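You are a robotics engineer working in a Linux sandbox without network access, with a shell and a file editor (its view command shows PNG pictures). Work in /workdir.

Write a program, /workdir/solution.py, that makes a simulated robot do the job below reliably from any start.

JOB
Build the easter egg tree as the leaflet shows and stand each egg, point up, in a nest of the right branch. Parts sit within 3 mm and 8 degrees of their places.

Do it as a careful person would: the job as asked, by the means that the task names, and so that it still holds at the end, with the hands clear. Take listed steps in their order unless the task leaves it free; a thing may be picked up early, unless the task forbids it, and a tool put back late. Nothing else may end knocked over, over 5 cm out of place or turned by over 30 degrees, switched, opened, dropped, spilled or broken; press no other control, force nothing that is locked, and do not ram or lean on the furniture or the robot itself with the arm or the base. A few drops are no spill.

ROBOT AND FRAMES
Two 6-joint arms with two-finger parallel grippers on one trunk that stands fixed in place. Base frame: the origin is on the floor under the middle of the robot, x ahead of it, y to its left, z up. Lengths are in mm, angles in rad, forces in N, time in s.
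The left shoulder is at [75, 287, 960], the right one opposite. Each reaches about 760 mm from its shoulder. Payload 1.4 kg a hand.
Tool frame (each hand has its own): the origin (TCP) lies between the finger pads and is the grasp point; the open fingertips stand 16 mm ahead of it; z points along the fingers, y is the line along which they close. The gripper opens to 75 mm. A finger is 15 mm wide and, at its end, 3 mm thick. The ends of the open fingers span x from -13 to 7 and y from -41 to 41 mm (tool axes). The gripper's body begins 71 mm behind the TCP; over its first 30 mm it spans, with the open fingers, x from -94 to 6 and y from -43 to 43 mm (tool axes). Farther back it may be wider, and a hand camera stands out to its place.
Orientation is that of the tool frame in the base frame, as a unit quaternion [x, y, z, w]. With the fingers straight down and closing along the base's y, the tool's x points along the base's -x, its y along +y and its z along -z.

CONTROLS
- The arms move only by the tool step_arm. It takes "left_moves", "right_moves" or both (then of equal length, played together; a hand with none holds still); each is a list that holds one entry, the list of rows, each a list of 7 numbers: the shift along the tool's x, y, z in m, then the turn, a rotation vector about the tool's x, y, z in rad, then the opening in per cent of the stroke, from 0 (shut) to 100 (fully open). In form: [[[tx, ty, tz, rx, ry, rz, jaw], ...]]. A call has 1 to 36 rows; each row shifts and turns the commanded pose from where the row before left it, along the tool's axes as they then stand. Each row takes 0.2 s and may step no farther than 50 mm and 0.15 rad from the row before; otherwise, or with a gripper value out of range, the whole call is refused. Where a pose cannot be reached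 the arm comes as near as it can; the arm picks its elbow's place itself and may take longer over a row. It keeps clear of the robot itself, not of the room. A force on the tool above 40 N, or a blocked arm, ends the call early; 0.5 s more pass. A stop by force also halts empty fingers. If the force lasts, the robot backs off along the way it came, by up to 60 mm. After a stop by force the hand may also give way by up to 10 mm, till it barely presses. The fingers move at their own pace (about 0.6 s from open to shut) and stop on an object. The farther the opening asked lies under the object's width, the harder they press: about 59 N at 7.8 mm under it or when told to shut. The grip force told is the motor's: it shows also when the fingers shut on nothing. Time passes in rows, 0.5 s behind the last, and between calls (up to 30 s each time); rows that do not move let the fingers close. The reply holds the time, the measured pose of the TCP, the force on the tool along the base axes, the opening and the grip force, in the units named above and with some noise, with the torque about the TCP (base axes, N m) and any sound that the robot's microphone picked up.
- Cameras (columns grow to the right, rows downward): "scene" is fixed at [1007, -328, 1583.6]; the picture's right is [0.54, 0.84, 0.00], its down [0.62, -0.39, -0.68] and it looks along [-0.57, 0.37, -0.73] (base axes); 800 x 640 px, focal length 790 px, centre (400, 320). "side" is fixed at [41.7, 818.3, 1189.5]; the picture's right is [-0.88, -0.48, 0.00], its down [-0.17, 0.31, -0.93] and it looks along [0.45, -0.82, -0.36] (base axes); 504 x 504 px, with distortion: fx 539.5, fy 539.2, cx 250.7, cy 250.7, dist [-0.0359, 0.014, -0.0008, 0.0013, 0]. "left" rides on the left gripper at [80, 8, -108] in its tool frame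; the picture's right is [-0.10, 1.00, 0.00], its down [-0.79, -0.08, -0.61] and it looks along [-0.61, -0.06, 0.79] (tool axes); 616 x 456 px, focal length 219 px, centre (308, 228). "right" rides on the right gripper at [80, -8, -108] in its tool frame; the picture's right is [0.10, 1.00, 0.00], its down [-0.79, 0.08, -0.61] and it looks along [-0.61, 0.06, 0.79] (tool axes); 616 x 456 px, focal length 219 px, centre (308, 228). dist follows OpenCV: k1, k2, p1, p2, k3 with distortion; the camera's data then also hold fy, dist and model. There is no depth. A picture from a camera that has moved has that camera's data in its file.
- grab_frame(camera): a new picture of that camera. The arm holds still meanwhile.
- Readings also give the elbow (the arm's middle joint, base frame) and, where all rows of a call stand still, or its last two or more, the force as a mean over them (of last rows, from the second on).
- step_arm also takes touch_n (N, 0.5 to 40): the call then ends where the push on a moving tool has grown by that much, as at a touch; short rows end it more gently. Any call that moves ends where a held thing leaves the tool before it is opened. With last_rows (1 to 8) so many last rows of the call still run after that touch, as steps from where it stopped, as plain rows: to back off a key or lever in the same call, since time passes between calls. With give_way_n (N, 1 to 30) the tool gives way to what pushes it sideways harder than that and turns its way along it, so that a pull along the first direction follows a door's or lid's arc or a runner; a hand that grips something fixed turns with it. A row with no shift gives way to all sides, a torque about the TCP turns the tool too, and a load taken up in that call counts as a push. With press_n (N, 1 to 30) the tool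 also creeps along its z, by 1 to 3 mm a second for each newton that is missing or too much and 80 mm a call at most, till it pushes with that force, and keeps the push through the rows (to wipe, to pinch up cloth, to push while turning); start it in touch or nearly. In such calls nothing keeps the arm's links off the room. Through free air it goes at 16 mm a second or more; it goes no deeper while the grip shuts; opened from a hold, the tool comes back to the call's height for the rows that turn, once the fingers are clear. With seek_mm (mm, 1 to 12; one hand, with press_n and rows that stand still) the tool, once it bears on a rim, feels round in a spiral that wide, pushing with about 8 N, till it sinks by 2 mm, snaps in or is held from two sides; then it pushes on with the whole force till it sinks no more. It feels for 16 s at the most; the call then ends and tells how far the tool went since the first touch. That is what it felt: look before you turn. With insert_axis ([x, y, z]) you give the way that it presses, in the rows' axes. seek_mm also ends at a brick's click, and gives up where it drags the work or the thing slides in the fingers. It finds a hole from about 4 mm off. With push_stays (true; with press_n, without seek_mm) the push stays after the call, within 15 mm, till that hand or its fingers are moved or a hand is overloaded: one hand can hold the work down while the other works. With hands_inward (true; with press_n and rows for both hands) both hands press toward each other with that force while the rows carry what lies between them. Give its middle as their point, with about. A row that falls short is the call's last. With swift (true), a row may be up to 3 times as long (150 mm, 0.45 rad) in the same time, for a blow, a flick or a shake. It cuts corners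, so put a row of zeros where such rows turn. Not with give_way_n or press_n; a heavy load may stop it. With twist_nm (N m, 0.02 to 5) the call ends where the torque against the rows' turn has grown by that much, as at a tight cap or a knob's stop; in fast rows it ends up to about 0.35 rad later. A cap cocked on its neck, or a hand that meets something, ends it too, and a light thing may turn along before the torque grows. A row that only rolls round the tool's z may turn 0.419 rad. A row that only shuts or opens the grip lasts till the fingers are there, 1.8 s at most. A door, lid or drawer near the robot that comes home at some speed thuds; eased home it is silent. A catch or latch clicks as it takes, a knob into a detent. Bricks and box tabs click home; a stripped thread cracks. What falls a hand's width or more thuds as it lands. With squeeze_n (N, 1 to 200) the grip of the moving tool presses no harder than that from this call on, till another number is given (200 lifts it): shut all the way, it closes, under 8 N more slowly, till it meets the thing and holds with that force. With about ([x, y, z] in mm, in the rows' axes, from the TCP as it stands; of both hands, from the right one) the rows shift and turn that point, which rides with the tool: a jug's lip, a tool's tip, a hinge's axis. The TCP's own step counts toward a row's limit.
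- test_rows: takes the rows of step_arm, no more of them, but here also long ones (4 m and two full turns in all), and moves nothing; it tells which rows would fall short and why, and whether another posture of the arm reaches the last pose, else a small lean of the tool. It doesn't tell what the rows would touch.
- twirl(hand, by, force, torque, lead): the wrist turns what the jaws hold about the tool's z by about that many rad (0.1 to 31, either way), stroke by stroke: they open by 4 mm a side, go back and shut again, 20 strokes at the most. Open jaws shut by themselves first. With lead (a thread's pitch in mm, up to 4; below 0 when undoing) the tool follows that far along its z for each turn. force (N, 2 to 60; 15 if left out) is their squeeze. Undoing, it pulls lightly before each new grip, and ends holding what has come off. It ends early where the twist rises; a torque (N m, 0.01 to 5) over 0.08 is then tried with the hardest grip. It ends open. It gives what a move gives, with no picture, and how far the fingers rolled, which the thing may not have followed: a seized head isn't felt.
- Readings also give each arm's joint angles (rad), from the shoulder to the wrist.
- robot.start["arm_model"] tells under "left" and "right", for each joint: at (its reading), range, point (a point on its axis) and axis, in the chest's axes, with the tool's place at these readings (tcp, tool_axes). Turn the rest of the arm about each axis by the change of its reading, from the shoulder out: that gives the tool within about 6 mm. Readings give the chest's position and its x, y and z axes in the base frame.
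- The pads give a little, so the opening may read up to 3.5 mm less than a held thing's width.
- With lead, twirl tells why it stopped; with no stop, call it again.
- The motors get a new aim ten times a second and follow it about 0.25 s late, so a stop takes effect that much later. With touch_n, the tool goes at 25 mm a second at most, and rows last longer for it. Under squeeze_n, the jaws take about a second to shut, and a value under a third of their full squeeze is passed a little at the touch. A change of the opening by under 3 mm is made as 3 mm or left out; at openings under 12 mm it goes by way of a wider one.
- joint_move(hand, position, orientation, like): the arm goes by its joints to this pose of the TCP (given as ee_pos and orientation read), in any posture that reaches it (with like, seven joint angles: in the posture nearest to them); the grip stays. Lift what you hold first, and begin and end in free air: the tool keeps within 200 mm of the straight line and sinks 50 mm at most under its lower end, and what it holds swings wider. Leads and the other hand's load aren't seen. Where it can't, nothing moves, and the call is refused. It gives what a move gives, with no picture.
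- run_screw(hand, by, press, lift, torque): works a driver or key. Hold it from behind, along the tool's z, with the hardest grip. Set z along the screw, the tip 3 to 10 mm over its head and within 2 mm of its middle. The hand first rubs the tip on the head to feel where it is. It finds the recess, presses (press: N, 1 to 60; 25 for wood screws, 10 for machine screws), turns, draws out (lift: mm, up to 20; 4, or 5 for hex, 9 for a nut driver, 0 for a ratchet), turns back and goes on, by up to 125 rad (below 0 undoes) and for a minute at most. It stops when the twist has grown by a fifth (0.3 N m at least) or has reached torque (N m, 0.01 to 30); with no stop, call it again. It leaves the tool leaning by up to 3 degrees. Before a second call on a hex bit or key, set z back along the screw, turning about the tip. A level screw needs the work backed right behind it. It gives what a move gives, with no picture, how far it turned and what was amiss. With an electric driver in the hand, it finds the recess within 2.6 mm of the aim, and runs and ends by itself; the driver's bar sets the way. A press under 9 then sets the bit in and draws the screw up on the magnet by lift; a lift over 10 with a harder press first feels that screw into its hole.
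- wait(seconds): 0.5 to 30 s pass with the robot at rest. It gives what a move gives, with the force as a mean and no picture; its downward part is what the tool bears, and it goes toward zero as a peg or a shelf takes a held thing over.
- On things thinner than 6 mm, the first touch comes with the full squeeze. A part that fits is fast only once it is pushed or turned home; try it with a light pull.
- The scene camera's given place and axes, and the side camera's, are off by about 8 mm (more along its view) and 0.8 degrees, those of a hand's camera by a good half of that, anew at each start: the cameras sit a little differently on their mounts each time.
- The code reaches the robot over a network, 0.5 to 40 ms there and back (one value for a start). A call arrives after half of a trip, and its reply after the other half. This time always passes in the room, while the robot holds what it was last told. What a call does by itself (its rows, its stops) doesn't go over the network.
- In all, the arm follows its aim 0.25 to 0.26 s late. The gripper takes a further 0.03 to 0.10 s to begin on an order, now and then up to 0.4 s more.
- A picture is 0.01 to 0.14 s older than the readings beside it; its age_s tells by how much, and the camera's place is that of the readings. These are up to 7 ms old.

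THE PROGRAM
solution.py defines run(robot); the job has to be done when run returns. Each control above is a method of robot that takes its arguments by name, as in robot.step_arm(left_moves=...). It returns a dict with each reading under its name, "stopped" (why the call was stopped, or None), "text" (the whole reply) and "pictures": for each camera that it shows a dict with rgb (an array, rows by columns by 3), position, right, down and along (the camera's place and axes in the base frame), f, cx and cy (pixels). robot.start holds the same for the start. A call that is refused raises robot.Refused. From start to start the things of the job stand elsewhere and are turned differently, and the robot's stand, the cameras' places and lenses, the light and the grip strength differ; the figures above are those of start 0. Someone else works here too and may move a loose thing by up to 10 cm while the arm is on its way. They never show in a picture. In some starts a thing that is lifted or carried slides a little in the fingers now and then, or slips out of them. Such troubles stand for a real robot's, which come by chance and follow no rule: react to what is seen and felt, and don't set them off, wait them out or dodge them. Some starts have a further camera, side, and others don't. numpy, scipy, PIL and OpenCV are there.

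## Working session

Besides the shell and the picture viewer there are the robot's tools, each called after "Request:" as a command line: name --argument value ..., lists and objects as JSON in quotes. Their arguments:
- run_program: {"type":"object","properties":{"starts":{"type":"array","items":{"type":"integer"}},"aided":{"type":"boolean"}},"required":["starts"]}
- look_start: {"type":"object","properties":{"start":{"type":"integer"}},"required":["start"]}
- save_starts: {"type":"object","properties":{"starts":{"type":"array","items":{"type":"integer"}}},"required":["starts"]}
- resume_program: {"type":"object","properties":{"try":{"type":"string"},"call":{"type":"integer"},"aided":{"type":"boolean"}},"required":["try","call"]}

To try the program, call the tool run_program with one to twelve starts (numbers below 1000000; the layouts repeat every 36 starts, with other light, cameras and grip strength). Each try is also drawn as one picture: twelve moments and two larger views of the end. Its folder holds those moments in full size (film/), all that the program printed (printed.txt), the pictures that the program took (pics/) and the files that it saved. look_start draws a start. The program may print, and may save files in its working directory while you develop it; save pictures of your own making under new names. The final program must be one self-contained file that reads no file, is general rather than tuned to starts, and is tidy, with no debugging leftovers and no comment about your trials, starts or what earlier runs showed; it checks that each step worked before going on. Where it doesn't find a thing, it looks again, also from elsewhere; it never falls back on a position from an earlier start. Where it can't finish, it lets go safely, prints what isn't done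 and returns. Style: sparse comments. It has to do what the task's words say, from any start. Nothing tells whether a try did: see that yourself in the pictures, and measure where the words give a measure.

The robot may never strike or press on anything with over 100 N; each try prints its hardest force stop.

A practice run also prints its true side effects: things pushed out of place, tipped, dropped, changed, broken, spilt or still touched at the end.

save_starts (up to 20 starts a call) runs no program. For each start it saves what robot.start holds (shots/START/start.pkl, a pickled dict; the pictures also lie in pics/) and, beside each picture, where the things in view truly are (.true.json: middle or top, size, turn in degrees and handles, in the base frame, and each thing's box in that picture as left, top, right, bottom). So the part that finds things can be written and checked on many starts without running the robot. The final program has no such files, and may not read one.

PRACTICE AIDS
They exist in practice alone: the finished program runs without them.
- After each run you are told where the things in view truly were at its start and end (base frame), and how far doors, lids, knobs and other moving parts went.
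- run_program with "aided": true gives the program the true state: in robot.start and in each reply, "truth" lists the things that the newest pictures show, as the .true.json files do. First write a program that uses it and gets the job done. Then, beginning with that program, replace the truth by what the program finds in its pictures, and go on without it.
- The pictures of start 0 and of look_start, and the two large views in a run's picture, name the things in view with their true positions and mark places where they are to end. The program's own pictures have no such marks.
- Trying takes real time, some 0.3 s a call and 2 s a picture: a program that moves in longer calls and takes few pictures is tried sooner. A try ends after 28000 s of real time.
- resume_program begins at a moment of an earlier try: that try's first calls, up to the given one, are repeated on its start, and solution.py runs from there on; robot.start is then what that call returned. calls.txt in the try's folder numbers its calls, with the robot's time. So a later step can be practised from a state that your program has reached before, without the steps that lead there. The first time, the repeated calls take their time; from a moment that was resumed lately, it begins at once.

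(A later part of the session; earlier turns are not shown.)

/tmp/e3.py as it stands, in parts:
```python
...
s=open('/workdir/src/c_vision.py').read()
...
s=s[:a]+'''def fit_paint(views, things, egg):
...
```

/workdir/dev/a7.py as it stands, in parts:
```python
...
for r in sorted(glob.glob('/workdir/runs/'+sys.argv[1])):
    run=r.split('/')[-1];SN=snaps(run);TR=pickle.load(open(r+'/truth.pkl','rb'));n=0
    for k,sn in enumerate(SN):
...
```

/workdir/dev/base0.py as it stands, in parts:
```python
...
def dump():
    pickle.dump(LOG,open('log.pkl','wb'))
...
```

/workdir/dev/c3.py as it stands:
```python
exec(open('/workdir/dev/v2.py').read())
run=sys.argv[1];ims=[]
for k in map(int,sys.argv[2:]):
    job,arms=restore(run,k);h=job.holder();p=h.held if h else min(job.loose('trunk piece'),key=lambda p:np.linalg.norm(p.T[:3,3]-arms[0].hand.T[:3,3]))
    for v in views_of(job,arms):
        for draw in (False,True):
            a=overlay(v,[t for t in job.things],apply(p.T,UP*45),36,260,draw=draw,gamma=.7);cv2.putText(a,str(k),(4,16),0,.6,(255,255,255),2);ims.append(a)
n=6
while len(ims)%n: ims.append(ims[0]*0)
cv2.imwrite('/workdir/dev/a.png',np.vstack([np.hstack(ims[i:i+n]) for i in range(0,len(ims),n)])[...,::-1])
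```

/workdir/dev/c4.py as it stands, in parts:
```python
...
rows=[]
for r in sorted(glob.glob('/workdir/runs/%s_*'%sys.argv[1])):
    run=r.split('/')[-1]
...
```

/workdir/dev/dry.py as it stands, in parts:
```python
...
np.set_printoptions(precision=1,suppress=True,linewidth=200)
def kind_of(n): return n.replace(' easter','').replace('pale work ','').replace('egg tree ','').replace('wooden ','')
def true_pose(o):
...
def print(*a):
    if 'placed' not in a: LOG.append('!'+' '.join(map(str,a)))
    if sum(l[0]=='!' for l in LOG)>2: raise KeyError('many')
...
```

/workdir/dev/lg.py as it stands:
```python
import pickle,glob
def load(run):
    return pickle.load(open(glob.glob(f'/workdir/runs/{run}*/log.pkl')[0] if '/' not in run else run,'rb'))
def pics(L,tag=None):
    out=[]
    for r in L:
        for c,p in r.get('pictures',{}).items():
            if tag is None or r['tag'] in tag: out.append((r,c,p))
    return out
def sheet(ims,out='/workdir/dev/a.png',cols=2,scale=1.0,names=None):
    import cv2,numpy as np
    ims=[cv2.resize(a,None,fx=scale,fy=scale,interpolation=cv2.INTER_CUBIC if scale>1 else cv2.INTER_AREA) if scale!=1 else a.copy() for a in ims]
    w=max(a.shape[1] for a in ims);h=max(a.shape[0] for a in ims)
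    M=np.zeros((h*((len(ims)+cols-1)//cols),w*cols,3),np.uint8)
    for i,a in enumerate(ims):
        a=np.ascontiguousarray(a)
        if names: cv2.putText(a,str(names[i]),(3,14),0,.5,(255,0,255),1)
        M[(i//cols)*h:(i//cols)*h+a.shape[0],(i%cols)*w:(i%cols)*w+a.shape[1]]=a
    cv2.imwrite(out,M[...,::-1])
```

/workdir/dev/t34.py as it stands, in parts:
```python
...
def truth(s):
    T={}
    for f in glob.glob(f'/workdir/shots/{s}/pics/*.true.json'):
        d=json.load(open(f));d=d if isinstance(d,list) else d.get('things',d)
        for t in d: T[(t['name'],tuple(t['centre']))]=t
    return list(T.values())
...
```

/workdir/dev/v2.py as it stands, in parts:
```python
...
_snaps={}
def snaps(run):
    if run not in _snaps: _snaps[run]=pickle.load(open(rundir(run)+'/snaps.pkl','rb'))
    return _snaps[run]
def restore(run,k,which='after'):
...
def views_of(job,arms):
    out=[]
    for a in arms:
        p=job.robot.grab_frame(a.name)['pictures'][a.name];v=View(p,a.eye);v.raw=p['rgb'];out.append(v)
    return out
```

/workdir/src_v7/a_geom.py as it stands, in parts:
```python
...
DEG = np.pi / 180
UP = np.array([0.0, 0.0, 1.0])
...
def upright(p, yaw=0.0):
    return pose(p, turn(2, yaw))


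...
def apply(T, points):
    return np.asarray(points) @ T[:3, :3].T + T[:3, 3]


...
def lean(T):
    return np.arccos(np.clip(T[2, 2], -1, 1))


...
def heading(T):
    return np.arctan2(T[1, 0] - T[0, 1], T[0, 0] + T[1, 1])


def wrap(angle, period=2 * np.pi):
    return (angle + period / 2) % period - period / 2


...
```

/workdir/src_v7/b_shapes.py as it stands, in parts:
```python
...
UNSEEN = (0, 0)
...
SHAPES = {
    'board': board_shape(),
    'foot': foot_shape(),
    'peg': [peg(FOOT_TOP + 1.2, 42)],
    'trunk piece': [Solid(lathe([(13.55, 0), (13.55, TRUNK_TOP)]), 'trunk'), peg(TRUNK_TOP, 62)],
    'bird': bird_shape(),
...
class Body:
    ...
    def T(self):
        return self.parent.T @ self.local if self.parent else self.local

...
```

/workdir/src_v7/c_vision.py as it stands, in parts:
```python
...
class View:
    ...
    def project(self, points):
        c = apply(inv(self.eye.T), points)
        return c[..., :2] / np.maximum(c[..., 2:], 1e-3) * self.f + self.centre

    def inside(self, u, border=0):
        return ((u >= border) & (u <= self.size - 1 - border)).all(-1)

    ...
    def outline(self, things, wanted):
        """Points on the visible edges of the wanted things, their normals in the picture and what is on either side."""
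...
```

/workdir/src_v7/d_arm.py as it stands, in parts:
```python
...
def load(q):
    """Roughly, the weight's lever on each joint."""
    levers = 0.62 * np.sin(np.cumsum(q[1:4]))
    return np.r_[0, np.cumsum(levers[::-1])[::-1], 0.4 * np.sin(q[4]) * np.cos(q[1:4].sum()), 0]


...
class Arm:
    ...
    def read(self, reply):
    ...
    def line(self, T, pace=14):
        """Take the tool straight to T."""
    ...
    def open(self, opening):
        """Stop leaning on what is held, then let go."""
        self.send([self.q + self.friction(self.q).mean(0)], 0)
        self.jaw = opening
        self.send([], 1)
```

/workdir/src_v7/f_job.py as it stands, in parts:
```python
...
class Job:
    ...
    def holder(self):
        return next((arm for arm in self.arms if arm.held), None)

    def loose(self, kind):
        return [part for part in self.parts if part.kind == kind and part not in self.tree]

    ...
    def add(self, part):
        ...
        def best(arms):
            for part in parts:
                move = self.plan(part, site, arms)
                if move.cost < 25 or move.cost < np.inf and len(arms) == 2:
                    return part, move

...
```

```bash
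cd /workdir; cat dev/v2.py; cat dev/hooks.py
```

```text
import pickle,json,sys,time,glob,os
for _f in ('a_geom','b_shapes','c_vision','d_arm','e_plan','f_job'): exec(compile(open(f'/workdir/src/{_f}.py').read(),_f,'exec'))
sys.path.insert(0,'/workdir/dev')
from lg import sheet
np.set_printoptions(precision=2,suppress=True,linewidth=200)
def rundir(r): return glob.glob(f'/workdir/runs/{r}')[0]
def picture(run,call,cam):
    f=sorted((x for x in glob.glob(f'{rundir(run)}/pics/*.png') if '/000_' not in x),key=lambda x:int(os.path.basename(x).split('_')[0]))[call-1][:-4];assert cam in f[-6:],f;p=json.load(open(f+'.json'));p['rgb']=cv2.imread(f+'.png')[...,::-1].copy();return p
class Replay:
    class Refused(Exception): pass
    def __init__(s,run,call): s.run,s.call=run,call
    def grab_frame(s,camera):
        s.call+=1;return {'pictures':{camera:picture(s.run,s.call,camera)}}
_snaps={}
def snaps(run):
    if run not in _snaps: _snaps[run]=pickle.load(open(rundir(run)+'/snaps.pkl','rb'))
    return _snaps[run]
def restore(run,k,which='after'):
    sn=snaps(run)[k];st=sn[which];job=Job.__new__(Job);B=[]
    for kind,local,cov,par in st['bodies']:
        b=Body(local) if kind=='eye' else Thing(kind,local,np.ones(6));b.local,b.cov=local.copy(),cov.copy();B.append(b)
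    for b,x in zip(B,st['bodies']): b.parent=B[x[3]] if x[3] is not None else None
    job.board,job.parts,job.tree,job.rings=B[0],B[1:-4],[B[i] for i in st['tree']],list(st['rings']);job.arms=[];job.furnish();job.views=[];job.leads=[];job.sites={B[i]:Site(B[x[0]],x[1],x[2],x[3],[]) for i,x in st.get("sites",{}).items()}
    for i,x in st.get('sites',{}).items():
        if len(x)>4: job.sites[B[i]].place=x[4];job.sites[B[i]].supports=[B[i].parent]
    job.overseer=Body(st.get('overseer',np.eye(4)));job.seen={}
    for b,c in zip(B,st.get('checked',[])): b.checked=c
    for k_,v in st.get('job',{}).items(): setattr(job,k_,v)
    job.robot=Replay(run,sn['before']['pic'] if 'before' in sn else st['pic']-2)
    for i,d in enumerate(st['arms']):
        a=Arm.__new__(Arm);vars(a).update({k:(v.copy() if hasattr(v,'copy') else v) for k,v in d.items()});a.hand,a.eye=B[-4+i],B[-2+i];a.held=B[d['held']] if d['held'] is not None else None;a.hand.solids=hand_shape(a.opening);a.forearm=Thing('forearm',a.foot@pose(links(a.q)[1],turn(2,a.q[0])@turn(1,a.q[1]+a.q[2]-BEND)),np.ones(6));a.robot=job.robot;job.arms.append(a)
    job.arms[0].mate,job.arms[1].mate=job.arms[::-1]
    job.steadier=next((a for a in job.arms if a.name==st.get('steadier')),None)
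    return job,[a for n in sn['arms'] for a in job.arms if a.name==n]
def overlay(view,things,centre=None,half=60,size=500,draw=True,gamma=1):
    H,W=view.raw.shape[:2]
    if centre is None: s=size/W*1.0;o=np.zeros(2);wh=(size,int(H*s))
    else: s=size/2/half;o=view.project(np.array(centre,float))-half;wh=(size,size)
    a=cv2.warpAffine(view.raw,np.array([[s,0,-o[0]*s],[0,s,-o[1]*s]]),wh,flags=cv2.INTER_CUBIC if s>1 else cv2.INTER_AREA)
    if gamma!=1: a=np.uint8(255*(a/255.)**gamma)
    if draw:
        m=view.outline(things,things)
        for p in (m.u-o)*s: cv2.circle(a,tuple(map(int,np.round(p*8))),10 if s>2 else 5,(255,0,255) if s<=2 else (0,255,255),-1,cv2.LINE_AA,3)
    return a
def views_of(job,arms):
    out=[]
    for a in arms:
        p=job.robot.grab_frame(a.name)['pictures'][a.name];v=View(p,a.eye);v.raw=p['rgb'];out.append(v)
    return out


# ---------------- dev hooks
import pickle as _pk, time as _tm, traceback as _tb
_LOG = open('log.txt', 'w'); _SN = []; _J = [None]; _N = [0, 0]
np.set_printoptions(precision=1, suppress=True, linewidth=220)
def dbg(*a):
    print('[%d %.0fs]' % (_N[0], _T[0]), *a, file=_LOG, flush=True)
_T = [0.0]; _TRUTH = [None]; _TR = {}; _CAP = 1800
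class _Rob:
    def __init__(s, r): s.r = r; s.start = r.start; s.Refused = r.Refused
    def __getattr__(s, n):
        f = getattr(s.r, n)
        def g(**k):
            _N[0] += 1
            try: out = f(**k)
            except s.r.Refused as e: dbg('REPLY refused', n, e); raise
            _T[0] = out.get('time', _T[0])
            if n == 'grab_frame': _N[1] += 1; _TRUTH[0] = out.get('truth'); _TR[_N[1]] = out.get('truth')
            if _T[0] > _CAP: raise TimeoutError('cap')
            if out.get('stopped') or 'sound' in out.get('text', '').lower(): dbg('REPLY', n, out.get('stopped'), [l for l in out['text'].split('\n') if 'sound' in l.lower()])
            return out
        return g
def _state(job):
    bodies = [job.board] + job.parts + [a.hand for a in job.arms] + [a.eye for a in job.arms]
    return dict(bodies=[(getattr(b, 'kind', 'eye'), b.local.copy(), b.cov.copy(), bodies.index(b.parent) if b.parent in bodies else None) for b in bodies],
                tree=[bodies.index(p) for p in job.tree], sites={bodies.index(p): (bodies.index(x.base), x.local, x.depth, x.ways, x.place) for p, x in job.sites.items() if p in bodies and x.base in bodies}, rings=list(job.rings), steadier=job.steadier and job.steadier.name, overseer=job.overseer.T, call=_N[0], pic=_N[1],
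                arms=[{k: (v.copy() if hasattr(v, 'copy') else v) for k, v in vars(a).items() if k not in ('robot', 'eye', 'hand', 'held', 'forearm', 'mate')} | dict(held=bodies.index(a.held) if a.held in bodies else None, reply={k: v for k, v in a.reply.items() if k not in ('pictures', 'arm_model', 'truth')}) for a in job.arms])
def _wrap(cls, name, after=None, before=None):
    f = getattr(cls, name)
    def g(s, *a, **k):
        t = _tm.process_time(); b = before(s, *a, **k) if before else None
        out = f(s, *a, **k)
        if after: after(s, out, b, _tm.process_time() - t, *a, **k)
        return out
    setattr(cls, name, g)
def _pp(T): return '%s lean %.1f hd %.1f' % (T[:3, 3], lean(T) / DEG, heading(T) / DEG)
def _short(k): return ''.join(w[0] for w in k.split()) if ' ' in k else k[:2]
_MER = []
_wrap(View, 'locate', lambda s, o, b, t, *a: _MER.append(o))
_ft = fit_tipping
def fit_tipping(views, things, thing):
    T = thing.T; _ft(views, things, thing); dbg('  tipping', thing.kind, twist(inv(T) @ thing.T)[3:] / DEG)
_fs = fit_spin
def fit_spin(views, things, thing):
    T = thing.T; _fs(views, things, thing); dbg('  spin', thing.kind, 'by %.1f' % (twist(inv(T) @ thing.T)[5] / DEG), 'hd %.1f' % (heading(thing.T) / DEG))
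_fw = fit_widely
def fit_widely(views, things, thing, *a):
    T = thing.T; s = _fw(views, things, thing, *a); d = twist(inv(T) @ thing.T)
    dbg('  wide', thing.kind, 'share %.2f' % s.share, d[:3], d[3:] / DEG); return s
_fsl = fit_slid
def fit_slid(views, things, thing, way):
    T = thing.T; s = _fsl(views, things, thing, way); dbg('  slid', thing.kind, 'share %.2f by %.1f' % (s.share, (thing.T - T)[:3, 3] @ way)); return s
_fly = fit_lying
def fit_lying(views, things, egg):
    s = _fly(views, things, egg); dbg('  lying', egg.kind, 'share %.2f' % s.share, _pp(egg.T)); return s
_fp = fit_paint
def fit_paint(views, things, egg):
    s = _fp(views, things, egg); dbg('  paint', egg.kind, *(['z %.1f share %.2f slant %.0f lean %.0f' % (s.paint, s.share, slant(s.T, egg.T) / DEG, lean(s.T) / DEG)] if s else ['-'])); return s
_fl = fit_tilt
def fit_tilt(views, things, egg, usual):
    t = _tm.process_time(); s = _fl(views, things, egg, usual); d = inv(usual) @ egg.T
    dbg('  tilt', egg.kind, 'share %.2f q %.2f' % (s.share, s.quality), _pp(d), '%.1fs' % (_tm.process_time() - t)); return s
def _look_b(s, arms):
    _MER.clear(); _SN.append(dict(before=_state(s), arms=[a.name for a in arms])); return [a.eye.T for a in arms], [a.held.local if a.held else None for a in arms]
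def _look_a(s, seen, b, t, arms):
    _SN[-1]['after'] = _state(s)
    d = [twist(inv(e) @ a.eye.T) for e, a in zip(b[0], arms)]
    hd = ['held %s %s' % (twist(inv(h) @ a.held.local)[:3], twist(inv(h) @ a.held.local)[3:] / DEG) for h, a in zip(b[1], arms) if h is not None and a.held]
    seen = s.seen
    dbg('look#%d' % (len(_SN) - 1), *['%s %.1fmm %.1fdeg m%.2f' % (a.name[0], np.linalg.norm(x[:3]), np.linalg.norm(x[3:]) / DEG, m) for a, x, m in zip(arms, d, _MER)], *hd,
        ' '.join('%s:%d/%.0f' % (_short(k.kind), v[0], v[1] * 100) for k, v in seen.items() if v[0] > 15 and (v[1] < 0.6 or k.parent in [a.eye for a in arms] and k.kind != 'hand')), '%.1fs' % t)
_wrap(Job, 'look', _look_a, _look_b)
def _search_a(s, out, b, t, *a):
    dbg('search %.1fs' % t, 'missing', s.missing(), '; '.join('%s %s' % (_short(p.kind), _pp(inv(s.board.T) @ p.T)) for p in s.parts if p not in b))
_wrap(Job, 'search', _search_a, lambda s, *a: list(s.parts))
_wrap(Job, 'survey', lambda s, *a: (dbg('board', _pp(s.board.T), 'hands', [twist(a.mount @ a.hand.local)[:3] for a in s.arms]), _SN.append(dict(after=_state(s), arms=['left', 'right']))))
def _plan_a(s, m, b, t, part, site, f):
    dbg('plan %.1fs' % t, part.kind, _pp(part.T), 'cost %.1f' % m.cost, *([m.arm.name, 'to', m.site.base.kind, m.end[:3, 3], 'tilt %.0f rough %d' % (np.arcsin(m.grasp.T[2, 0]) / DEG, m.grasp.rough)] if np.isfinite(m.cost) else []))
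_wrap(Job, 'plan', _plan_a)
_wrap(Job, 'entry_miss', lambda s, o, b, t, arm, tip: dbg('  miss %.2f h %.1f' % o[:2], np.round((arm.held.T[:3, 3] - o[2] * o[1] - tip[:3, 3])[:2], 2).tolist()) if _tb.extract_stack()[-3].line.startswith(('if self.entry',)) else None)
def _force(a): return np.array(a.reply[a.name + '_contact_force'])
_wrap(Arm, 'line', lambda s, o, b, t, T, *a, **k: dbg('  line', s.name[0], 'err', (s.hand.T - T)[:3, 3], 'F', _force(s)))
_wrap(Arm, 'hit', lambda s, o, b, t, T, *a, **k: dbg('  hit', s.name[0], 'err', (s.hand.T - T)[:3, 3]))
_wrap(Arm, 'dip', lambda s, o, b, t, *a: dbg('  dip', s.name[0], 'moved', (s.hand.T - b)[:3, 3], 'F', _force(s)), lambda s, *a: s.hand.T)
_wrap(Arm, 'shut', lambda s, o, b, t, *a: dbg('  grip', s.name[0], a, s.opening, s.reply[s.name + '_gripper_force']))
_wrap(Arm, 'open', lambda s, o, b, t, *a: dbg('  open', s.name[0], a, s.opening))
_wrap(Job, 'watch', lambda s, o, b, t, arm, target, *a, **k: dbg('watch %.1fs' % t, arm.name, o, 'eye-target', arm.eye.T[:3, 3] - target))
_wrap(Job, 'travel', lambda s, o, b, t, arm, T, *a, **k: dbg('travel %.1fs' % t, arm.name, 'err', (arm.tool(arm.q) - T)[:3, 3]))
_wrap(Job, 'relieve', None, lambda s: s.steadier and dbg('RELIEVE', s.steadier.name))
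_wrap(Job, 'shed', None, lambda s, a: dbg('SHED'))
_wrap(Job, 'study', lambda s, o, b, t, e: dbg('STUDY', e.kind, _pp(e.T)))
_wrap(Job, 'overlook', lambda s, *a: dbg('OVERLOOK'))
_wrap(Job, 'forget', None, lambda s, p: dbg('FORGET', p.kind, _pp(p.T)))
_wrap(Job, 'put', lambda s, o, b, t, arm, site: dbg('PUT', b.kind, 'on', site.base.kind, _pp(inv(site.at()) @ b.T), 'holds', site.holds(b), '| tree leans', np.array([lean(p.T) / DEG for p in s.tree[2:]])), lambda s, arm, site: arm.held)
_wrap(Job, '__init__', lambda s, *a: _J.__setitem__(0, s))
_wrap(Job, "inspect", lambda s, *a: dbg("INSPECT", np.array([s.askew(x) / DEG for x in s.stack]), '; '.join('%s %s' % (_short(p.kind), _pp(x.offset(p))) for p, x in s.sites.items() if p in s.parts)))
_print = print
def print(*a, **k):
    if 'file' not in k: dbg('>>', *a)
    _print(*a, **k)
_run = run
def run(robot):
    try:
        _run(_Rob(robot))
    except Exception:
        dbg(_tb.format_exc()); _print('CRASH', _tb.format_exc()[-300:])
    finally:
        if _J[0]: _SN.append(dict(after=_state(_J[0]), arms=[]))
        _pk.dump(_SN, open('snaps.pkl', 'wb')); _pk.dump(_TR, open('truth.pkl', 'wb'))
_wrap(Job, 'square', lambda s, o, b, t, p: dbg('SQUARED', p.kind, 'from %.1f' % b, 'to', np.array([s.askew(x) / DEG for x in s.stack])), lambda s, p: s.askew(p) / DEG)
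```

```bash
cd /workdir; export OMP_NUM_THREADS=1; python3 dev/x2.py '01[67]'
```

```text
56 -2 -3 -3 -3 -3 -4 -3 s-3/2 s-3/2 s-3/2 s-3/2 | 5 5 -2 -4 -3 -3 -3 s-1/1 s-1/1 s-1/1 s-1/1 | -3 -3 -1 -1 -1 -1 -2 s-1/0 s-1/0 s-1/0 s-1/0
57 -1 -0 -1 -3 -2 -2 -2 s-1/1 s-1/1 s-0/1 s-0/1 | -5 -6 -1 -0 -1 -0 -0 s-2/0 s-2/0 s-1/0 s-1/0 | -7 -6 -1 -1 -1 -0 -1 s-1/0 s-1/0
60 0 1 4 3 2 1 s1/-2 s1/-2 s1/-2 s1/-2 | -1 -1 8 14 13 12 13 s-1/-3 s-1/-3 s-0/-3 s0/-3 | -2 -1 -2 -2 -1 -1 -1
63 -1 -1 -2 2 1 1 0 s-0/-2 s-0/-2 s-1/-2 s-0/-2 | -2 -4 -1 -1 -1 -1 -1 s-1/0 s-1/0 s-1/0 s-1/0 | -3 -3 -3 -1 -1 -2 -2 s-2/1 s-2/1 s-2/1 s-2/1
65 0 -1 5 5 5 4 4 s5/-3 s5/-3 s5/-3 s5/-3 | -1 -3 3 1 2 2 2 s1/2 s1/2 s2/2 s2/2 | -2 -0 1 1 0 1 1 s1/1 s1/1 s1/1 s1/1
67 -1 -2 -2 -2 -3 -2 -2 s-1/2 s-1/2 s-0/2 s-0/2 | -2 -3 -2 -6 -5 -5 -5 s-1/4 s-1/4 s-1/4 s-1/4 | 3 3 1 1 1 1 0 s-1/1 s-1/1 s-2/1 s-1/1
69 2 -1 4 2 1 1 s1/-1 s1/-1 s1/-1 s1/-1 | 2 1 3 3 3 2 2 s2/-1 s2/-1 s2/-1 s2/-1 | 3 5 6 -0 -0 1 1 s0/0 s0/0 s1/0 s0/0
72 -0 1 0 -0 -0 -2 s-2/-1 s-2/-1 s-3/-1 s-2/-1 | -2 -2 -1 -2 -2 -2 s-3/0 s-3/0 s-3/0 s-2/0 | -2 -2 -1 -1 -0 -0 -0 s-1/-2 s-1/-2 s-1/-2 s-1/-2
74 -1 -2 -4 -4 -4 -4 -4 s-0/0 s-0/0 s-0/0 s-0/0 | -3 -4 -4 2 3 2 2 s-1/-2 s-1/-2 s-1/-2 s-1/-2 | 0 1 3 2 1 0 0
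75 2 -3 -3 -2 -2 -1 -1 s-5/0 s-5/0 s-5/0 s-4/0 | -5 -5 -3 -4 -4 -4 s-5/3 s-5/3 s-5/3 s-4/3 | -2 -2 2 0 -0 -1 -1 s-3/0 s-3/0 s-3/0 s-3/0
77 1 2 -1 -3 -2 -2 -3 s-1/2 s-1/2 s-0/2 s-0/2 | -4 -3 4 4 4 4 4 s1/-4 s2/-4 s1/-4 s1/-4 | 1 1 -6 -6 -5 -5 -4 s-1/2 s-1/2 s-1/2 s-0/2
78 1 1 0 1 0 -0 -0 s1/1 s1/1 s1/1 s1/1 | 1 2 1 -0 -0 -0 s1/1 s1/1 s1/1 s1/1 | 0 -0 2 2 2 2 2
74 -3 -5 -8 -8 -7 -8 -7 s-1/0 s-1/0 s-1/0 s-1/0
82 -0 -0 2 2 2 2 s4/-1 s4/-1 s3/-1 s3/-1 | 2 3 -5 -2 -1 0 2 s2/0 s2/0 s2/0 s3/-1 | -1 -2 -1 -1 -1 -1 -1 s-0/2 s-0/2 s0/2 s0/2
86 3 0 -1 -2 -2 -2 -1 s0/2 s0/2 s1/2 s1/2 | 3 2 5 5 4 4 s2/-3 s2/-3
87 -1 1 2 1 1 2 s2/-1 s2/-1 s1/-1 s1/-1 | 1 1 2 2 2 2 2 s1/-2 s1/-2 s1/-2 s1/-2 | -2 -3 -2 -2 -3 -3 -2 s-3/3 s-3/3 s-3/3 s-3/3
```

```bash
cd /workdir; export OMP_NUM_THREADS=1; grep -n "spin\|PUT" runs/016_start160/log.txt | head -14; grep -n "look#" runs/016_start160/log.txt | sed -n 3,40p | cut -c1-110
```

```text
1:[4 6s]   spin trunk piece by 0.1 hd 18.9
2:[4 6s]   spin trunk piece by 3.4 hd 1.6
3:[4 6s]   spin trunk piece by -4.5 hd 161.8
22:[15 51s]   spin trunk piece by -2.3 hd 15.6
32:[24 65s]   spin trunk piece by 2.3 hd 3.2
55:[43 82s] PUT trunk piece on peg [-0.   0.2  0.1] lean 0.5 hd -0.8 holds True | tree leans []
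104:[85 143s] PUT long branch on trunk piece [ 0.3 -0.4  0.5] lean 0.2 hd 179.9 holds True | tree leans [0.1]
110:[88 184s]   spin trunk piece by -0.1 hd -1.4
120:[97 200s]   spin trunk piece by 10.1 hd 7.4
124:[100 203s]   spin trunk piece by 6.8 hd 5.7
255:[197 308s] PUT trunk piece on trunk piece [ 0.4  0.1 -0.1] lean 0.6 hd -2.3 holds True | tree leans [0.1 0.1]
290:[226 351s] PUT middle branch on trunk piece [-0.1  0.1 -0.3] lean 0.1 hd -0.7 holds True | tree leans [0.1 0.1 0.1]
296:[231 394s]   spin trunk piece by 0.6 hd 161.8
315:[245 413s]   spin trunk piece by -2.2 hd 118.8
15:[11 44s] look#3 r 1.5mm 0.2deg m0.75  0.4s
18:[13 48s] look#4 l 2.0mm 0.3deg m0.68  0.4s
20:[15 51s] look#5 l 1.3mm 0.2deg m0.60 lb:65/48 0.5s
24:[17 53s] look#6 l 1.0mm 0.2deg m0.60 pe:17/35 0.4s
27:[19 56s] look#7 l 0.2mm 0.1deg m0.60 held [ 0.2 -0.1 -0. ] [0. 0. 1.]  0.3s
31:[24 65s] look#8 l 1.6mm 0.4deg m0.76 r 2.6mm 0.5deg m0.62 held [-0.6 -0.6  0.6] [-0.1 -1.1  0.4] tp:200/82 
35:[27 67s] look#9 l 0.7mm 0.2deg m0.78 r 0.1mm 0.0deg m0.63 held [ 0.   0.  -0.1] [-0.   0.1 -1.2] tp:199/81 
40:[31 71s] look#10 l 1.1mm 0.2deg m0.81 r 0.3mm 0.0deg m0.65 held [-0.1 -0.   0. ] [ 0.   0.  -0.5] tp:204/85
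47:[35 76s] look#11 l 0.9mm 0.2deg m0.81 r 0.2mm 0.0deg m0.63 held [0.2 0.1 0.1] [ 0.1 -0.3 -0.4] tp:204/84 0.
50:[38 78s] look#12 l 0.2mm 0.1deg m0.79 r 0.1mm 0.0deg m0.67 held [0.1 0.  0. ] [ 0.  -0.2 -0. ] tp:204/84 0.
53:[43 82s] look#13 l 0.5mm 0.1deg m0.81 r 0.2mm 0.1deg m0.67  1.5s
57:[45 88s] look#14 l 1.7mm 0.1deg m0.86  0.3s
59:[47 90s] look#15 l 0.8mm 0.1deg m0.92  0.2s
62:[49 92s] look#16 l 0.6mm 0.1deg m0.89  0.2s
65:[51 95s] look#17 l 0.5mm 0.1deg m0.88  0.2s
68:[53 97s] look#18 l 0.2mm 0.0deg m0.86  0.3s
71:[55 99s] look#19 l 0.0mm 0.0deg m0.84 held [-0.1 -0.2 -0. ] [-0.6  0.  -0.1]  0.3s
73:[59 113s] look#20 l 1.3mm 0.2deg m0.81 held [-0. -0.  0.] [-0.4  0.   0. ] lb:282/96 0.4s
76:[63 121s] look#21 l 0.7mm 0.1deg m0.75 r 5.6mm 0.7deg m0.67 held [-0.   0.1  0.6] [ 0.5 -0.  -0.1] lb:510/8
79:[66 124s] look#22 l 0.7mm 0.1deg m0.73 r 0.1mm 0.0deg m0.73 held [ 0.   0.  -0.2] [ 0. -0.  0.] lb:509/93 0
86:[71 130s] look#23 l 0.4mm 0.1deg m0.74 r 0.3mm 0.1deg m0.73 held [-0.   0.   0.1] [ 0.1  0.  -0. ] lb:509/9
90:[74 133s] look#24 l 0.2mm 0.0deg m0.75 r 0.1mm 0.0deg m0.73 held [ 0. -0. -0.] [ 0. -0.  0.] lb:510/94 0.9s
96:[77 135s] look#25 l 0.2mm 0.0deg m0.76 r 0.1mm 0.0deg m0.72 held [ 0.  -0.1 -0.2] [-0.5  0.   0. ] lb:502/9
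99:[80 138s] look#26 l 0.5mm 0.1deg m0.73 r 0.1mm 0.0deg m0.71 held [ 0.  -0.  -0.1] [ 0.1 -0.  -0. ] lb:467/9
102:[85 143s] look#27 l 0.8mm 0.1deg m0.75 r 0.1mm 0.1deg m0.71  0.6s
108:[88 184s] look#28 l 3.1mm 0.3deg m0.65  0.5s
112:[90 186s] look#29 l 0.9mm 0.0deg m0.66 fo:35/51 bi:57/51 0.5s
115:[92 188s] look#30 l 0.1mm 0.0deg m0.61 held [0.7 0.2 0. ] [ 0.5 -0.2  0.8] bi:58/53 0.5s
119:[97 200s] look#31 l 1.2mm 0.1deg m0.81 r 3.7mm 0.4deg m0.63 held [-0.4 -0.5  0.3] [-0.3 -0.1 -2.3] tp:194/
123:[100 203s] look#32 l 0.7mm 0.3deg m0.81 r 0.3mm 0.0deg m0.66 held [0.1 0.2 0.4] [ 0.5 -0.4 -0.6] tp:193/86
127:[103 206s] look#33 l 0.6mm 0.2deg m0.82 r 0.2mm 0.0deg m0.65 held [ 0.   0.  -0.1] [ 0.1 -0.2 -0.5] tp:202
136:[109 214s] look#34 l 0.1mm 0.1deg m0.83 r 0.5mm 0.0deg m0.67 held [ 0.  -0.  -0.1] [-0.  -0.1 -0.3] tp:207
140:[112 217s] look#35 l 0.4mm 0.1deg m0.84 r 0.1mm 0.1deg m0.66 held [0. 0. 0.] [ 0.  -0.  -0.2] tp:205/86 1.
144:[115 220s] look#36 l 0.1mm 0.0deg m0.82 r 0.1mm 0.1deg m0.69 held [ 0.1 -0.  -0. ] [-0.  -0.1 -0.2] tp:206
153:[121 228s] look#37 l 0.8mm 0.1deg m0.82 r 0.2mm 0.0deg m0.67 held [ 0.2  0.1 -0.2] [ 0.5 -0.7 -1. ] tp:206
156:[124 231s] look#38 l 0.7mm 0.0deg m0.82 r 0.0mm 0.0deg m0.66 held [ 0.1  0.  -0.1] [-0.  -0.  -0.5] tp:206
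164:[129 237s] look#39 l 0.4mm 0.0deg m0.80 r 0.1mm 0.0deg m0.68 held [-0. -0. -0.] [-0.  -0.  -0.4] tp:202/82
173:[135 244s] look#40 l 0.3mm 0.3deg m0.81 r 0.1mm 0.0deg m0.70 held [ 0.2  0.2 -0.1] [ 0.8 -1.3 -1.5] tp:201
```

```bash
cd /workdir; export OMP_NUM_THREADS=1; python3 dev/c3.py 016_start160 5 8 28 31 32 36
```

```text
(no output)
```

View /workdir/dev/a.png

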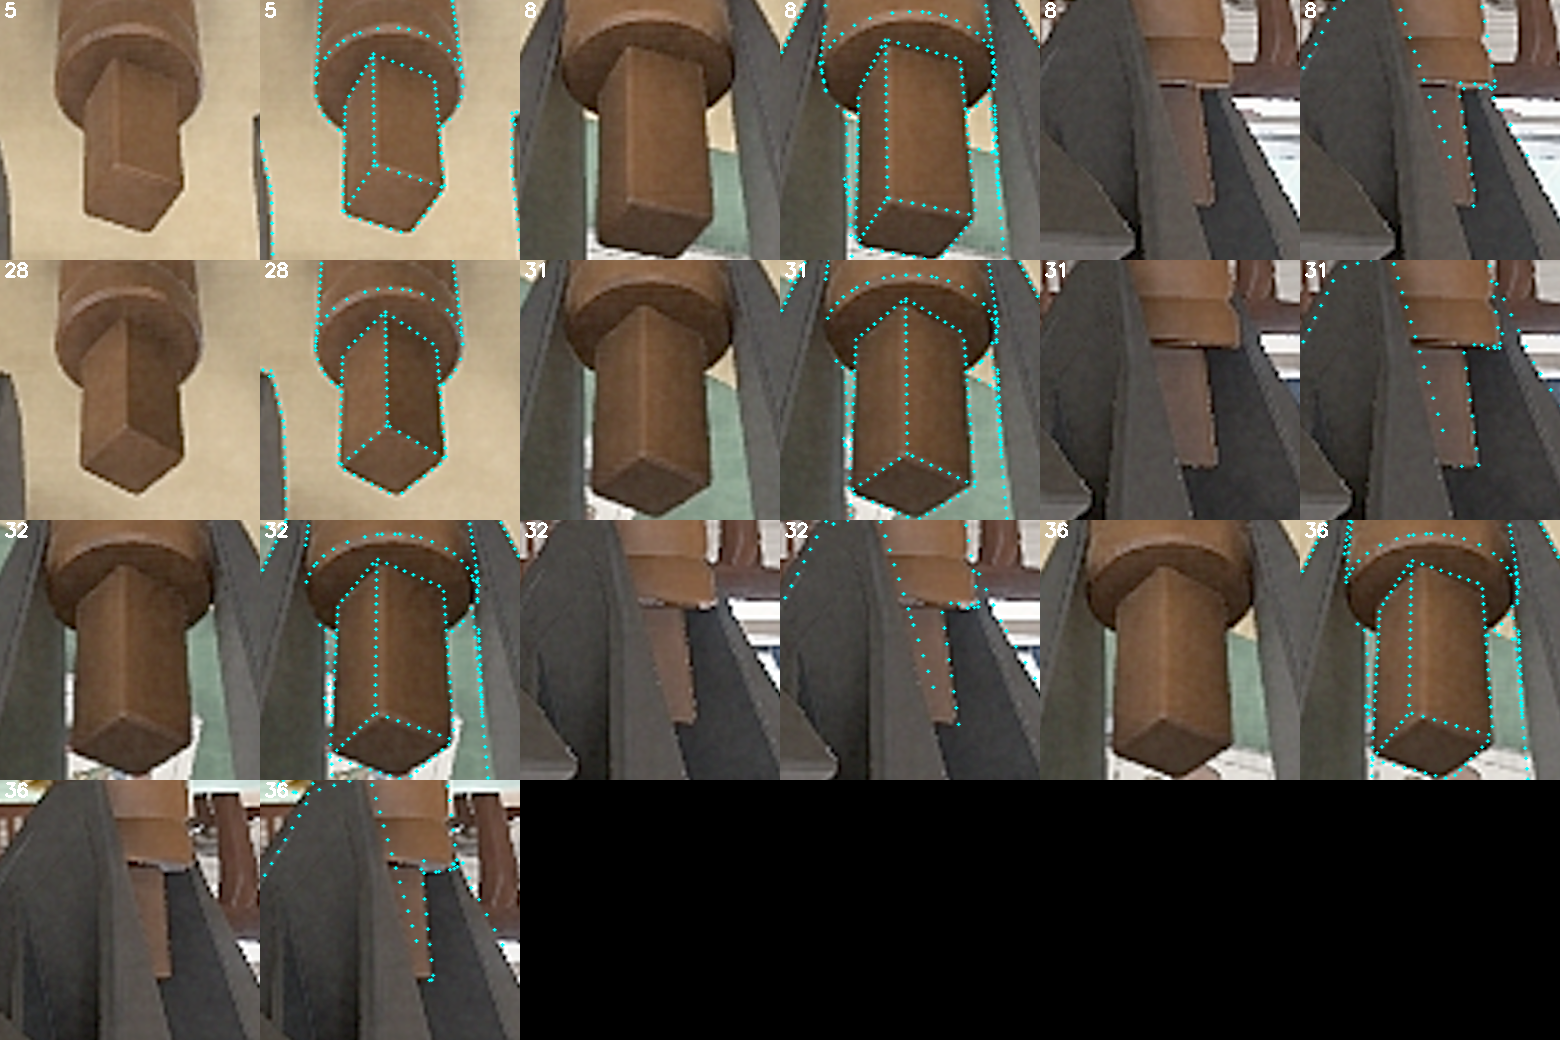

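```bash
cd /workdir; export OMP_NUM_THREADS=1; cat > dev/y1.py <<'E'
# dataset for spin estimation
exec(open('/workdir/dev/v2.py').read())
def kind_of(n): return n.replace(' easter','').replace('pale work ','').replace('egg tree ','').replace('wooden ','')
def bbc(kind,T):
    P=np.concatenate([s.points for s in SHAPES[kind] if s.span!=UNSEEN]);return apply(T,(P.min(0)+P.max(0))/2)
out=[]
for r in sorted(glob.glob('/workdir/runs/%s_*'%sys.argv[1])):
    run=r.split('/')[-1]
    try: SN=snaps(run);TR=pickle.load(open(r+'/truth.pkl','rb'))
    except Exception: continue
    last={}
    for k,sn in enumerate(SN[:170]):
        if 'after' not in sn or 'before' not in sn: continue
        job,arms=restore(run,k);h=job.holder()
        if len(job.stack)>=7: break
        st=sn['after'];tr=(TR.get(st['pic']) or [])+(TR.get(st['pic']-1) or [] if len(arms)==2 else [])
        bo=[o for o in tr if 'board' in o['name']]
        if not bo: continue
        frame=heading(job.board.T)-wrap(bo[0]['yaw']*DEG,np.pi/2)
        cands=[]
        if h and h.held.kind=='trunk piece': cands.append(('held',h.held))
        if not h:
            cands+=[('loose',p) for p in job.loose('trunk piece') if np.linalg.norm(p.T[:3,3]-arms[0].hand.T[:3,3])<75 and lean(p.T)<.3]
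        tops=[p for p in job.stack if p.kind=='trunk piece'][-1:]
        cands+=[('top',p) for p in tops if not h or np.linalg.norm(h.held.T[:3,3]-p.T[:3,3])<100 and h.held.T[2,3]-p.T[2,3]>68]
        views=None
        for tag,p in cands:
            key=tag,len(job.stack);last[key]=last.get(key,0)+1
            if last[key]>3 or lean(p.T)>.5: continue
            c=bbc(p.kind,p.T);o=[o for o in tr if kind_of(o['name'])==p.kind]
            if not o: continue
            o=min(o,key=lambda o:np.linalg.norm(o['centre']-c))
            if np.linalg.norm(o['centre']-c)>25: continue
            views=views or views_of(job,arms)
            err=wrap(heading(p.T)-frame-o['yaw']*DEG,np.pi/2);start=p.local;rec=[]
            for v in views:
                mid=v.project(apply(p.T,UP*48))
                if not v.inside(mid): continue
                o0=np.maximum(np.int64(mid)-70,0);ms=[]
                for a in np.arange(-45,45,1.5):
                    p.local=start@upright((0,0,0),a*DEG-err);m=v.outline(job.things,[p]);keep=m.local[:,2]>33.9
                    keep&=abs(m.local[:,:2]).max(1)<6.2
                    ms.append((np.float32(m.u[keep]-o0),np.float32(m.n[keep]),np.float32(m.local[keep]),m.outward[keep],m.sides[:,keep]))
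                p.local=start
                rec.append(dict(rgb=v.raw[o0[1]:o0[1]+140,o0[0]:o0[0]+140].copy(),ms=ms,far=np.linalg.norm(v.eye.T[:3,3]-c),own=h is not None and v.eye is h.eye))
            out.append(dict(run=run,k=k,tag=tag,err=err/DEG,views=rec,n=last[key],stage=len(job.stack)))
    _snaps.clear()
pickle.dump(out,open('/workdir/dev/spin_%s.pkl'%sys.argv[2],'wb'));print(len(out))
E
(time python3 dev/y1.py '01[67]' a) 2>&1 | tail -4 & (time python3 dev/y1.py '014' b) 2>&1 | tail -4; wait
```

```text
real	1m47.345s
user	1m42.007s
sys	0m1.451s

real	2m28.703s
user	2m23.094s
sys	0m1.542s
```

```bash
cd /workdir; export OMP_NUM_THREADS=1; ls -la dev/spin_*.pkl; cat > dev/y2.py <<'E'
import pickle,numpy as np,cv2,sys
D=pickle.load(open('/workdir/dev/spin_a.pkl','rb'))+pickle.load(open('/workdir/dev/spin_b.pkl','rb'))
A=np.arange(-45,45,1.5)
def rep(name,E):
    s=''
    for tag in ('loose','held','top'):
        e=np.array([x for x,d in zip(E,D) if d['tag']==tag]);s+=' | %s n%d med %.1f rms %.1f >4.6:%.0f%% >10:%.0f%%'%(tag,len(e),np.median(abs(e)),np.sqrt((np.clip(e,-10,10)**2).mean()),100*(abs(e)>4.6).mean(),100*(abs(e)>10).mean())
    print('%-26s'%name,s,flush=True)
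def samp(img,u): return cv2.remap(img,np.float32(u),None,cv2.INTER_LINEAR,borderMode=cv2.BORDER_REPLICATE)
def old(v):
    rgb=cv2.GaussianBlur(np.float32(v['rgb']),(0,0),.6);S=[]
    for u,n,l,o,sd in v['ms']:
        k=l[:,2]>35
        if not k.any(): S.append(0);continue
        u,n=u[k],n[k];line=u[:,None]+n[:,None]*np.arange(-1.4,1.5,.7)[:,None];b=(n@[[0,1],[-1,0]])[:,None]
        t=np.log(sum(samp(rgb,line+j*b) for j in(-1,0,1))/3+8);c=np.linalg.norm(t[:,2:]-t[:,:-2],axis=2).max(1);S.append((c/(c+.12)-.3).sum())
    return np.array(S)
def tensor(v,sig=1.,k0=.03,off=.3,sh=1.,pre=.6,pen=0.,base=35,tang=1):
    t=np.log(cv2.GaussianBlur(np.float32(v['rgb']),(0,0),pre)+8);gy,gx=np.gradient(t,axis=(0,1))
    M=np.dstack([(gx*gx).sum(2),(gx*gy).sum(2),(gy*gy).sum(2)]);M=cv2.GaussianBlur(M,(0,0),sig) if sig else M
    sft=np.mgrid[-sh:sh+.01:.5,-sh:sh+.01:.5].reshape(2,-1).T;S=[]
    for u,n,l,o,sd in v['ms']:
        k=l[:,2]>base
        if not k.any(): S.append(0);continue
        u,n=u[k],n[k];m=samp(M,u[:,None]+sft);nx,ny=n[:,:1],n[:,1:]
        e=m[...,0]*nx*nx+2*m[...,1]*nx*ny+m[...,2]*ny*ny;e=np.sqrt(np.maximum(e-tang*(m[...,0]+m[...,2]-e),0))
        S.append(((e/(e+k0)-off).sum(0)-pen*(sft**2).sum(1)).max())
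    return np.array(S)
def est(f,prior=1):
    E=[]
    for d in D:
        S=sum((f(v) for v in d['views']),np.zeros(len(A)))+prior*np.exp(-(((A-d['err']+45)%90-45)/8.6)**2);j=S.argmax();a,b,c=S[j-1],S[j],S[(j+1)%len(A)]
        E.append(A[j]+1.5*.5*(a-c)/min(a-2*b+c,-1e-6))
    return np.array(E)
if __name__=='__main__':
    rep('as run',[d['err'] for d in D]);rep('old',est(old))
    for kw in [{},dict(sh=0),dict(sig=.6),dict(sig=1.4),dict(k0=.015),dict(k0=.06,off=.2),dict(base=33),dict(tang=0),dict(tang=3)]:
        rep(str(kw),est(lambda v:tensor(v,**kw)))
E
time python3 dev/y2.py
```

```text
-rw-r--r-- 1 agent agent 111183473 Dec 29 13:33 dev/spin_a.pkl
-rw-r--r-- 1 agent agent  79348034 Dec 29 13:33 dev/spin_b.pkl
as run                      | loose n210 med 1.2 rms 1.9 >4.6:2% >10:0% | held n224 med 1.9 rms 2.6 >4.6:7% >10:1% | top n486 med 0.9 rms 1.5 >4.6:1% >10:0%
old                         | loose n210 med 1.7 rms 3.3 >4.6:11% >10:3% | held n224 med 1.9 rms 3.2 >4.6:13% >10:1% | top n486 med 1.0 rms 2.3 >4.6:5% >10:2%
{}                          | loose n210 med 2.3 rms 3.7 >4.6:18% >10:3% | held n224 med 2.8 rms 4.3 >4.6:27% >10:4% | top n486 med 1.0 rms 2.4 >4.6:6% >10:2%
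{'sh': 0}                   | loose n210 med 2.3 rms 4.0 >4.6:23% >10:3% | held n224 med 2.6 rms 4.0 >4.6:29% >10:3% | top n486 med 1.0 rms 2.5 >4.6:6% >10:3%
{'sig': 0.6}                | loose n210 med 1.9 rms 3.5 >4.6:15% >10:3% | held n224 med 2.7 rms 4.0 >4.6:23% >10:2% | top n486 med 1.0 rms 2.4 >4.6:6% >10:3%
{'sig': 1.4}                | loose n210 med 2.5 rms 4.2 >4.6:22% >10:5% | held n224 med 2.9 rms 4.4 >4.6:30% >10:6% | top n486 med 1.0 rms 2.6 >4.6:7% >10:3%
{'k0': 0.015}               | loose n210 med 2.4 rms 4.0 >4.6:21% >10:4% | held n224 med 2.8 rms 4.4 >4.6:28% >10:4% | top n486 med 1.0 rms 2.6 >4.6:7% >10:3%
{'k0': 0.06, 'off': 0.2}    | loose n210 med 2.1 rms 3.7 >4.6:17% >10:4% | held n224 med 2.7 rms 4.2 >4.6:24% >10:3% | top n486 med 1.0 rms 2.5 >4.6:6% >10:3%
{'base': 33}                | loose n210 med 1.9 rms 3.7 >4.6:18% >10:3% | held n224 med 2.8 rms 4.2 >4.6:28% >10:4% | top n486 med 1.0 rms 2.6 >4.6:7% >10:3%
{'tang': 0}                 | loose n210 med 1.9 rms 3.7 >4.6:16% >10:6% | held n224 med 2.0 rms 3.7 >4.6:17% >10:4% | top n486 med 1.0 rms 2.5 >4.6:6% >10:3%
{'tang': 3}                 | loose n210 med 2.4 rms 4.1 >4.6:22% >10:5% | held n224 med 2.6 rms 4.3 >4.6:27% >10:4% | top n486 med 1.1 rms 2.6 >4.6:7% >10:3%
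real	0m51.133s
user	0m50.873s
sys	0m0.244s
```

```bash
cd /workdir; export OMP_NUM_THREADS=1; cat > dev/y3.py <<'E'
exec(open('/workdir/dev/y2.py').read().split("if __name__")[0])
def quad(v,pre=.7,kap=1.,k0=.05,off=.3,sh=.5,pen=0.,base=35,dl=(0.,),ws=1.,w=.8,L=1,topw=1):
    t=np.log(cv2.GaussianBlur(np.float32(v['rgb']),(0,0),pre)+8)
    sft=np.mgrid[-sh:sh+.01:.5,-sh:sh+.01:.5].reshape(2,-1).T;S=[]
    for u,n,l,o,sd in v['ms']:
        k=l[:,2]>base
        if not k.any(): S.append(0);continue
        u,n,o,l=u[k],n[k],o[k],l[k];b=(n@[[0,1],[-1,0]])[:,None];best=[]
        for d in dl:
            p=(u-d*o[:,None]*n*219/v['far'])[:,None]+sft
            f=lambda s:sum(samp(t,p+s*n[:,None]+j*b) for j in range(-L,L+1))/(2*L+1)
            a,m,c=f(-w),f(0),f(w)
            step=np.linalg.norm(c-a,axis=2);ridge=np.maximum((2*m-f(-1.6*w)-f(1.6*w)).mean(2),0)*(o==0)[:,None]*1.73
            e=np.hypot(step,kap*ridge);wt=np.where(o==0,1,ws)[:,None]*np.where(l[:,2]>61.9,topw,1)[:,None]
            best.append((((e/(e+k0)-off)*wt).sum(0)-pen*(sft**2).sum(1)).max())
        S.append(max(best))
    return np.array(S)
if __name__=='__main__':
    for kw in eval(sys.argv[1]):
        rep(str(kw),est(lambda v:quad(v,**kw)))
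E
python3 dev/y3.py "[dict(kap=0),dict(),dict(kap=.5),dict(kap=2),dict(k0=.12)]" > /tmp/o1 & python3 dev/y3.py "[dict(dl=(.25,)),dict(dl=(.5,)),dict(ws=.3),dict(ws=2),dict(topw=3)]" > /tmp/o2; wait; cat /tmp/o1 /tmp/o2
```

```text
{'kap': 0}                  | loose n210 med 2.1 rms 3.3 >4.6:12% >10:3% | held n224 med 2.4 rms 3.5 >4.6:16% >10:0% | top n486 med 1.0 rms 2.2 >4.6:5% >10:2%
{}                          | loose n210 med 1.5 rms 3.0 >4.6:11% >10:3% | held n224 med 1.6 rms 3.0 >4.6:12% >10:0% | top n486 med 1.0 rms 2.1 >4.6:5% >10:1%
{'kap': 0.5}                | loose n210 med 2.0 rms 3.2 >4.6:11% >10:3% | held n224 med 2.3 rms 3.4 >4.6:15% >10:0% | top n486 med 1.0 rms 2.2 >4.6:5% >10:2%
{'kap': 2}                  | loose n210 med 1.2 rms 3.1 >4.6:13% >10:3% | held n224 med 1.1 rms 2.7 >4.6:9% >10:1% | top n486 med 1.0 rms 2.2 >4.6:5% >10:2%
{'k0': 0.12}                | loose n210 med 1.4 rms 2.8 >4.6:9% >10:1% | held n224 med 1.5 rms 2.9 >4.6:10% >10:0% | top n486 med 1.0 rms 2.1 >4.6:4% >10:1%
{'dl': (0.25,)}             | loose n210 med 1.5 rms 2.8 >4.6:9% >10:2% | held n224 med 1.5 rms 2.8 >4.6:11% >10:1% | top n486 med 1.0 rms 2.1 >4.6:4% >10:1%
{'dl': (0.5,)}              | loose n210 med 1.6 rms 2.9 >4.6:8% >10:2% | held n224 med 1.7 rms 2.9 >4.6:12% >10:1% | top n486 med 1.0 rms 2.1 >4.6:4% >10:1%
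{'ws': 0.3}                 | loose n210 med 1.7 rms 3.4 >4.6:15% >10:3% | held n224 med 1.9 rms 3.3 >4.6:12% >10:1% | top n486 med 1.0 rms 2.3 >4.6:6% >10:2%
{'ws': 2}                   | loose n210 med 1.9 rms 4.0 >4.6:22% >10:6% | held n224 med 2.6 rms 4.7 >4.6:30% >10:9% | top n486 med 1.1 rms 2.8 >4.6:8% >10:4%
{'topw': 3}                 | loose n210 med 1.5 rms 3.2 >4.6:16% >10:2% | held n224 med 1.5 rms 3.3 >4.6:14% >10:4% | top n486 med 1.0 rms 2.5 >4.6:6% >10:2%
```

```bash
cd /workdir; export OMP_NUM_THREADS=1; cat > dev/y4.py <<'E'
exec(open('/workdir/dev/y3.py').read().split("if __name__")[0].replace('""','""'))
E
cat > dev/y4.py <<'E'
import sys
exec(open('/workdir/dev/y3.py').read().rsplit("if __name__",1)[0])
D=[d for d in D if d['tag']==sys.argv[1]]
kw=eval(sys.argv[2]);E=est(lambda v:quad(v,**kw));ims=[];seen=set()
for i in np.argsort(-abs(E)):
    d=D[i]
    if (d['run'],d['stage']) in seen or not d['views']: continue
    seen.add((d['run'],d['stage']));v=d['views'][0];s=4;row=[]
    for j in (30,int(round(30+E[i]/1.5))%60):
        a=cv2.resize(np.uint8(255*(v['rgb'][40:100,40:100]/255.)**.7),None,fx=s,fy=s,interpolation=cv2.INTER_CUBIC)
        for p in (v['ms'][j][0]-40+.5)*s-.5: cv2.circle(a,tuple(map(int,np.round(p*8))),8,(0,255,255),-1,cv2.LINE_AA,3)
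        row.append(a)
    g=np.zeros((240,240,3),np.uint8)
    for vv,c in zip(d['views'],((255,255,255),(255,128,0))):
        S=quad(vv,**kw);cv2.polylines(g,[np.int32(np.c_[np.arange(60)*4,60+(S.max()-S)*20])],False,c)
    cv2.line(g,(120,0),(120,240),(0,255,0));cv2.putText(g,'%s %d e%.0f r%.0f'%(d['run'][-3:],d['k'],E[i],d['err']),(4,16),0,.6,(255,255,255),1)
    ims.append(np.hstack(row+[g]))
    if len(ims)==8: break
cv2.imwrite('/workdir/dev/a.png',np.vstack([np.hstack(ims[i:i+2]) for i in range(0,8,2)])[...,::-1])
E
python3 dev/y4.py held "dict(kap=2,k0=.12,dl=(.25,))"
```

```text
(no output)
```

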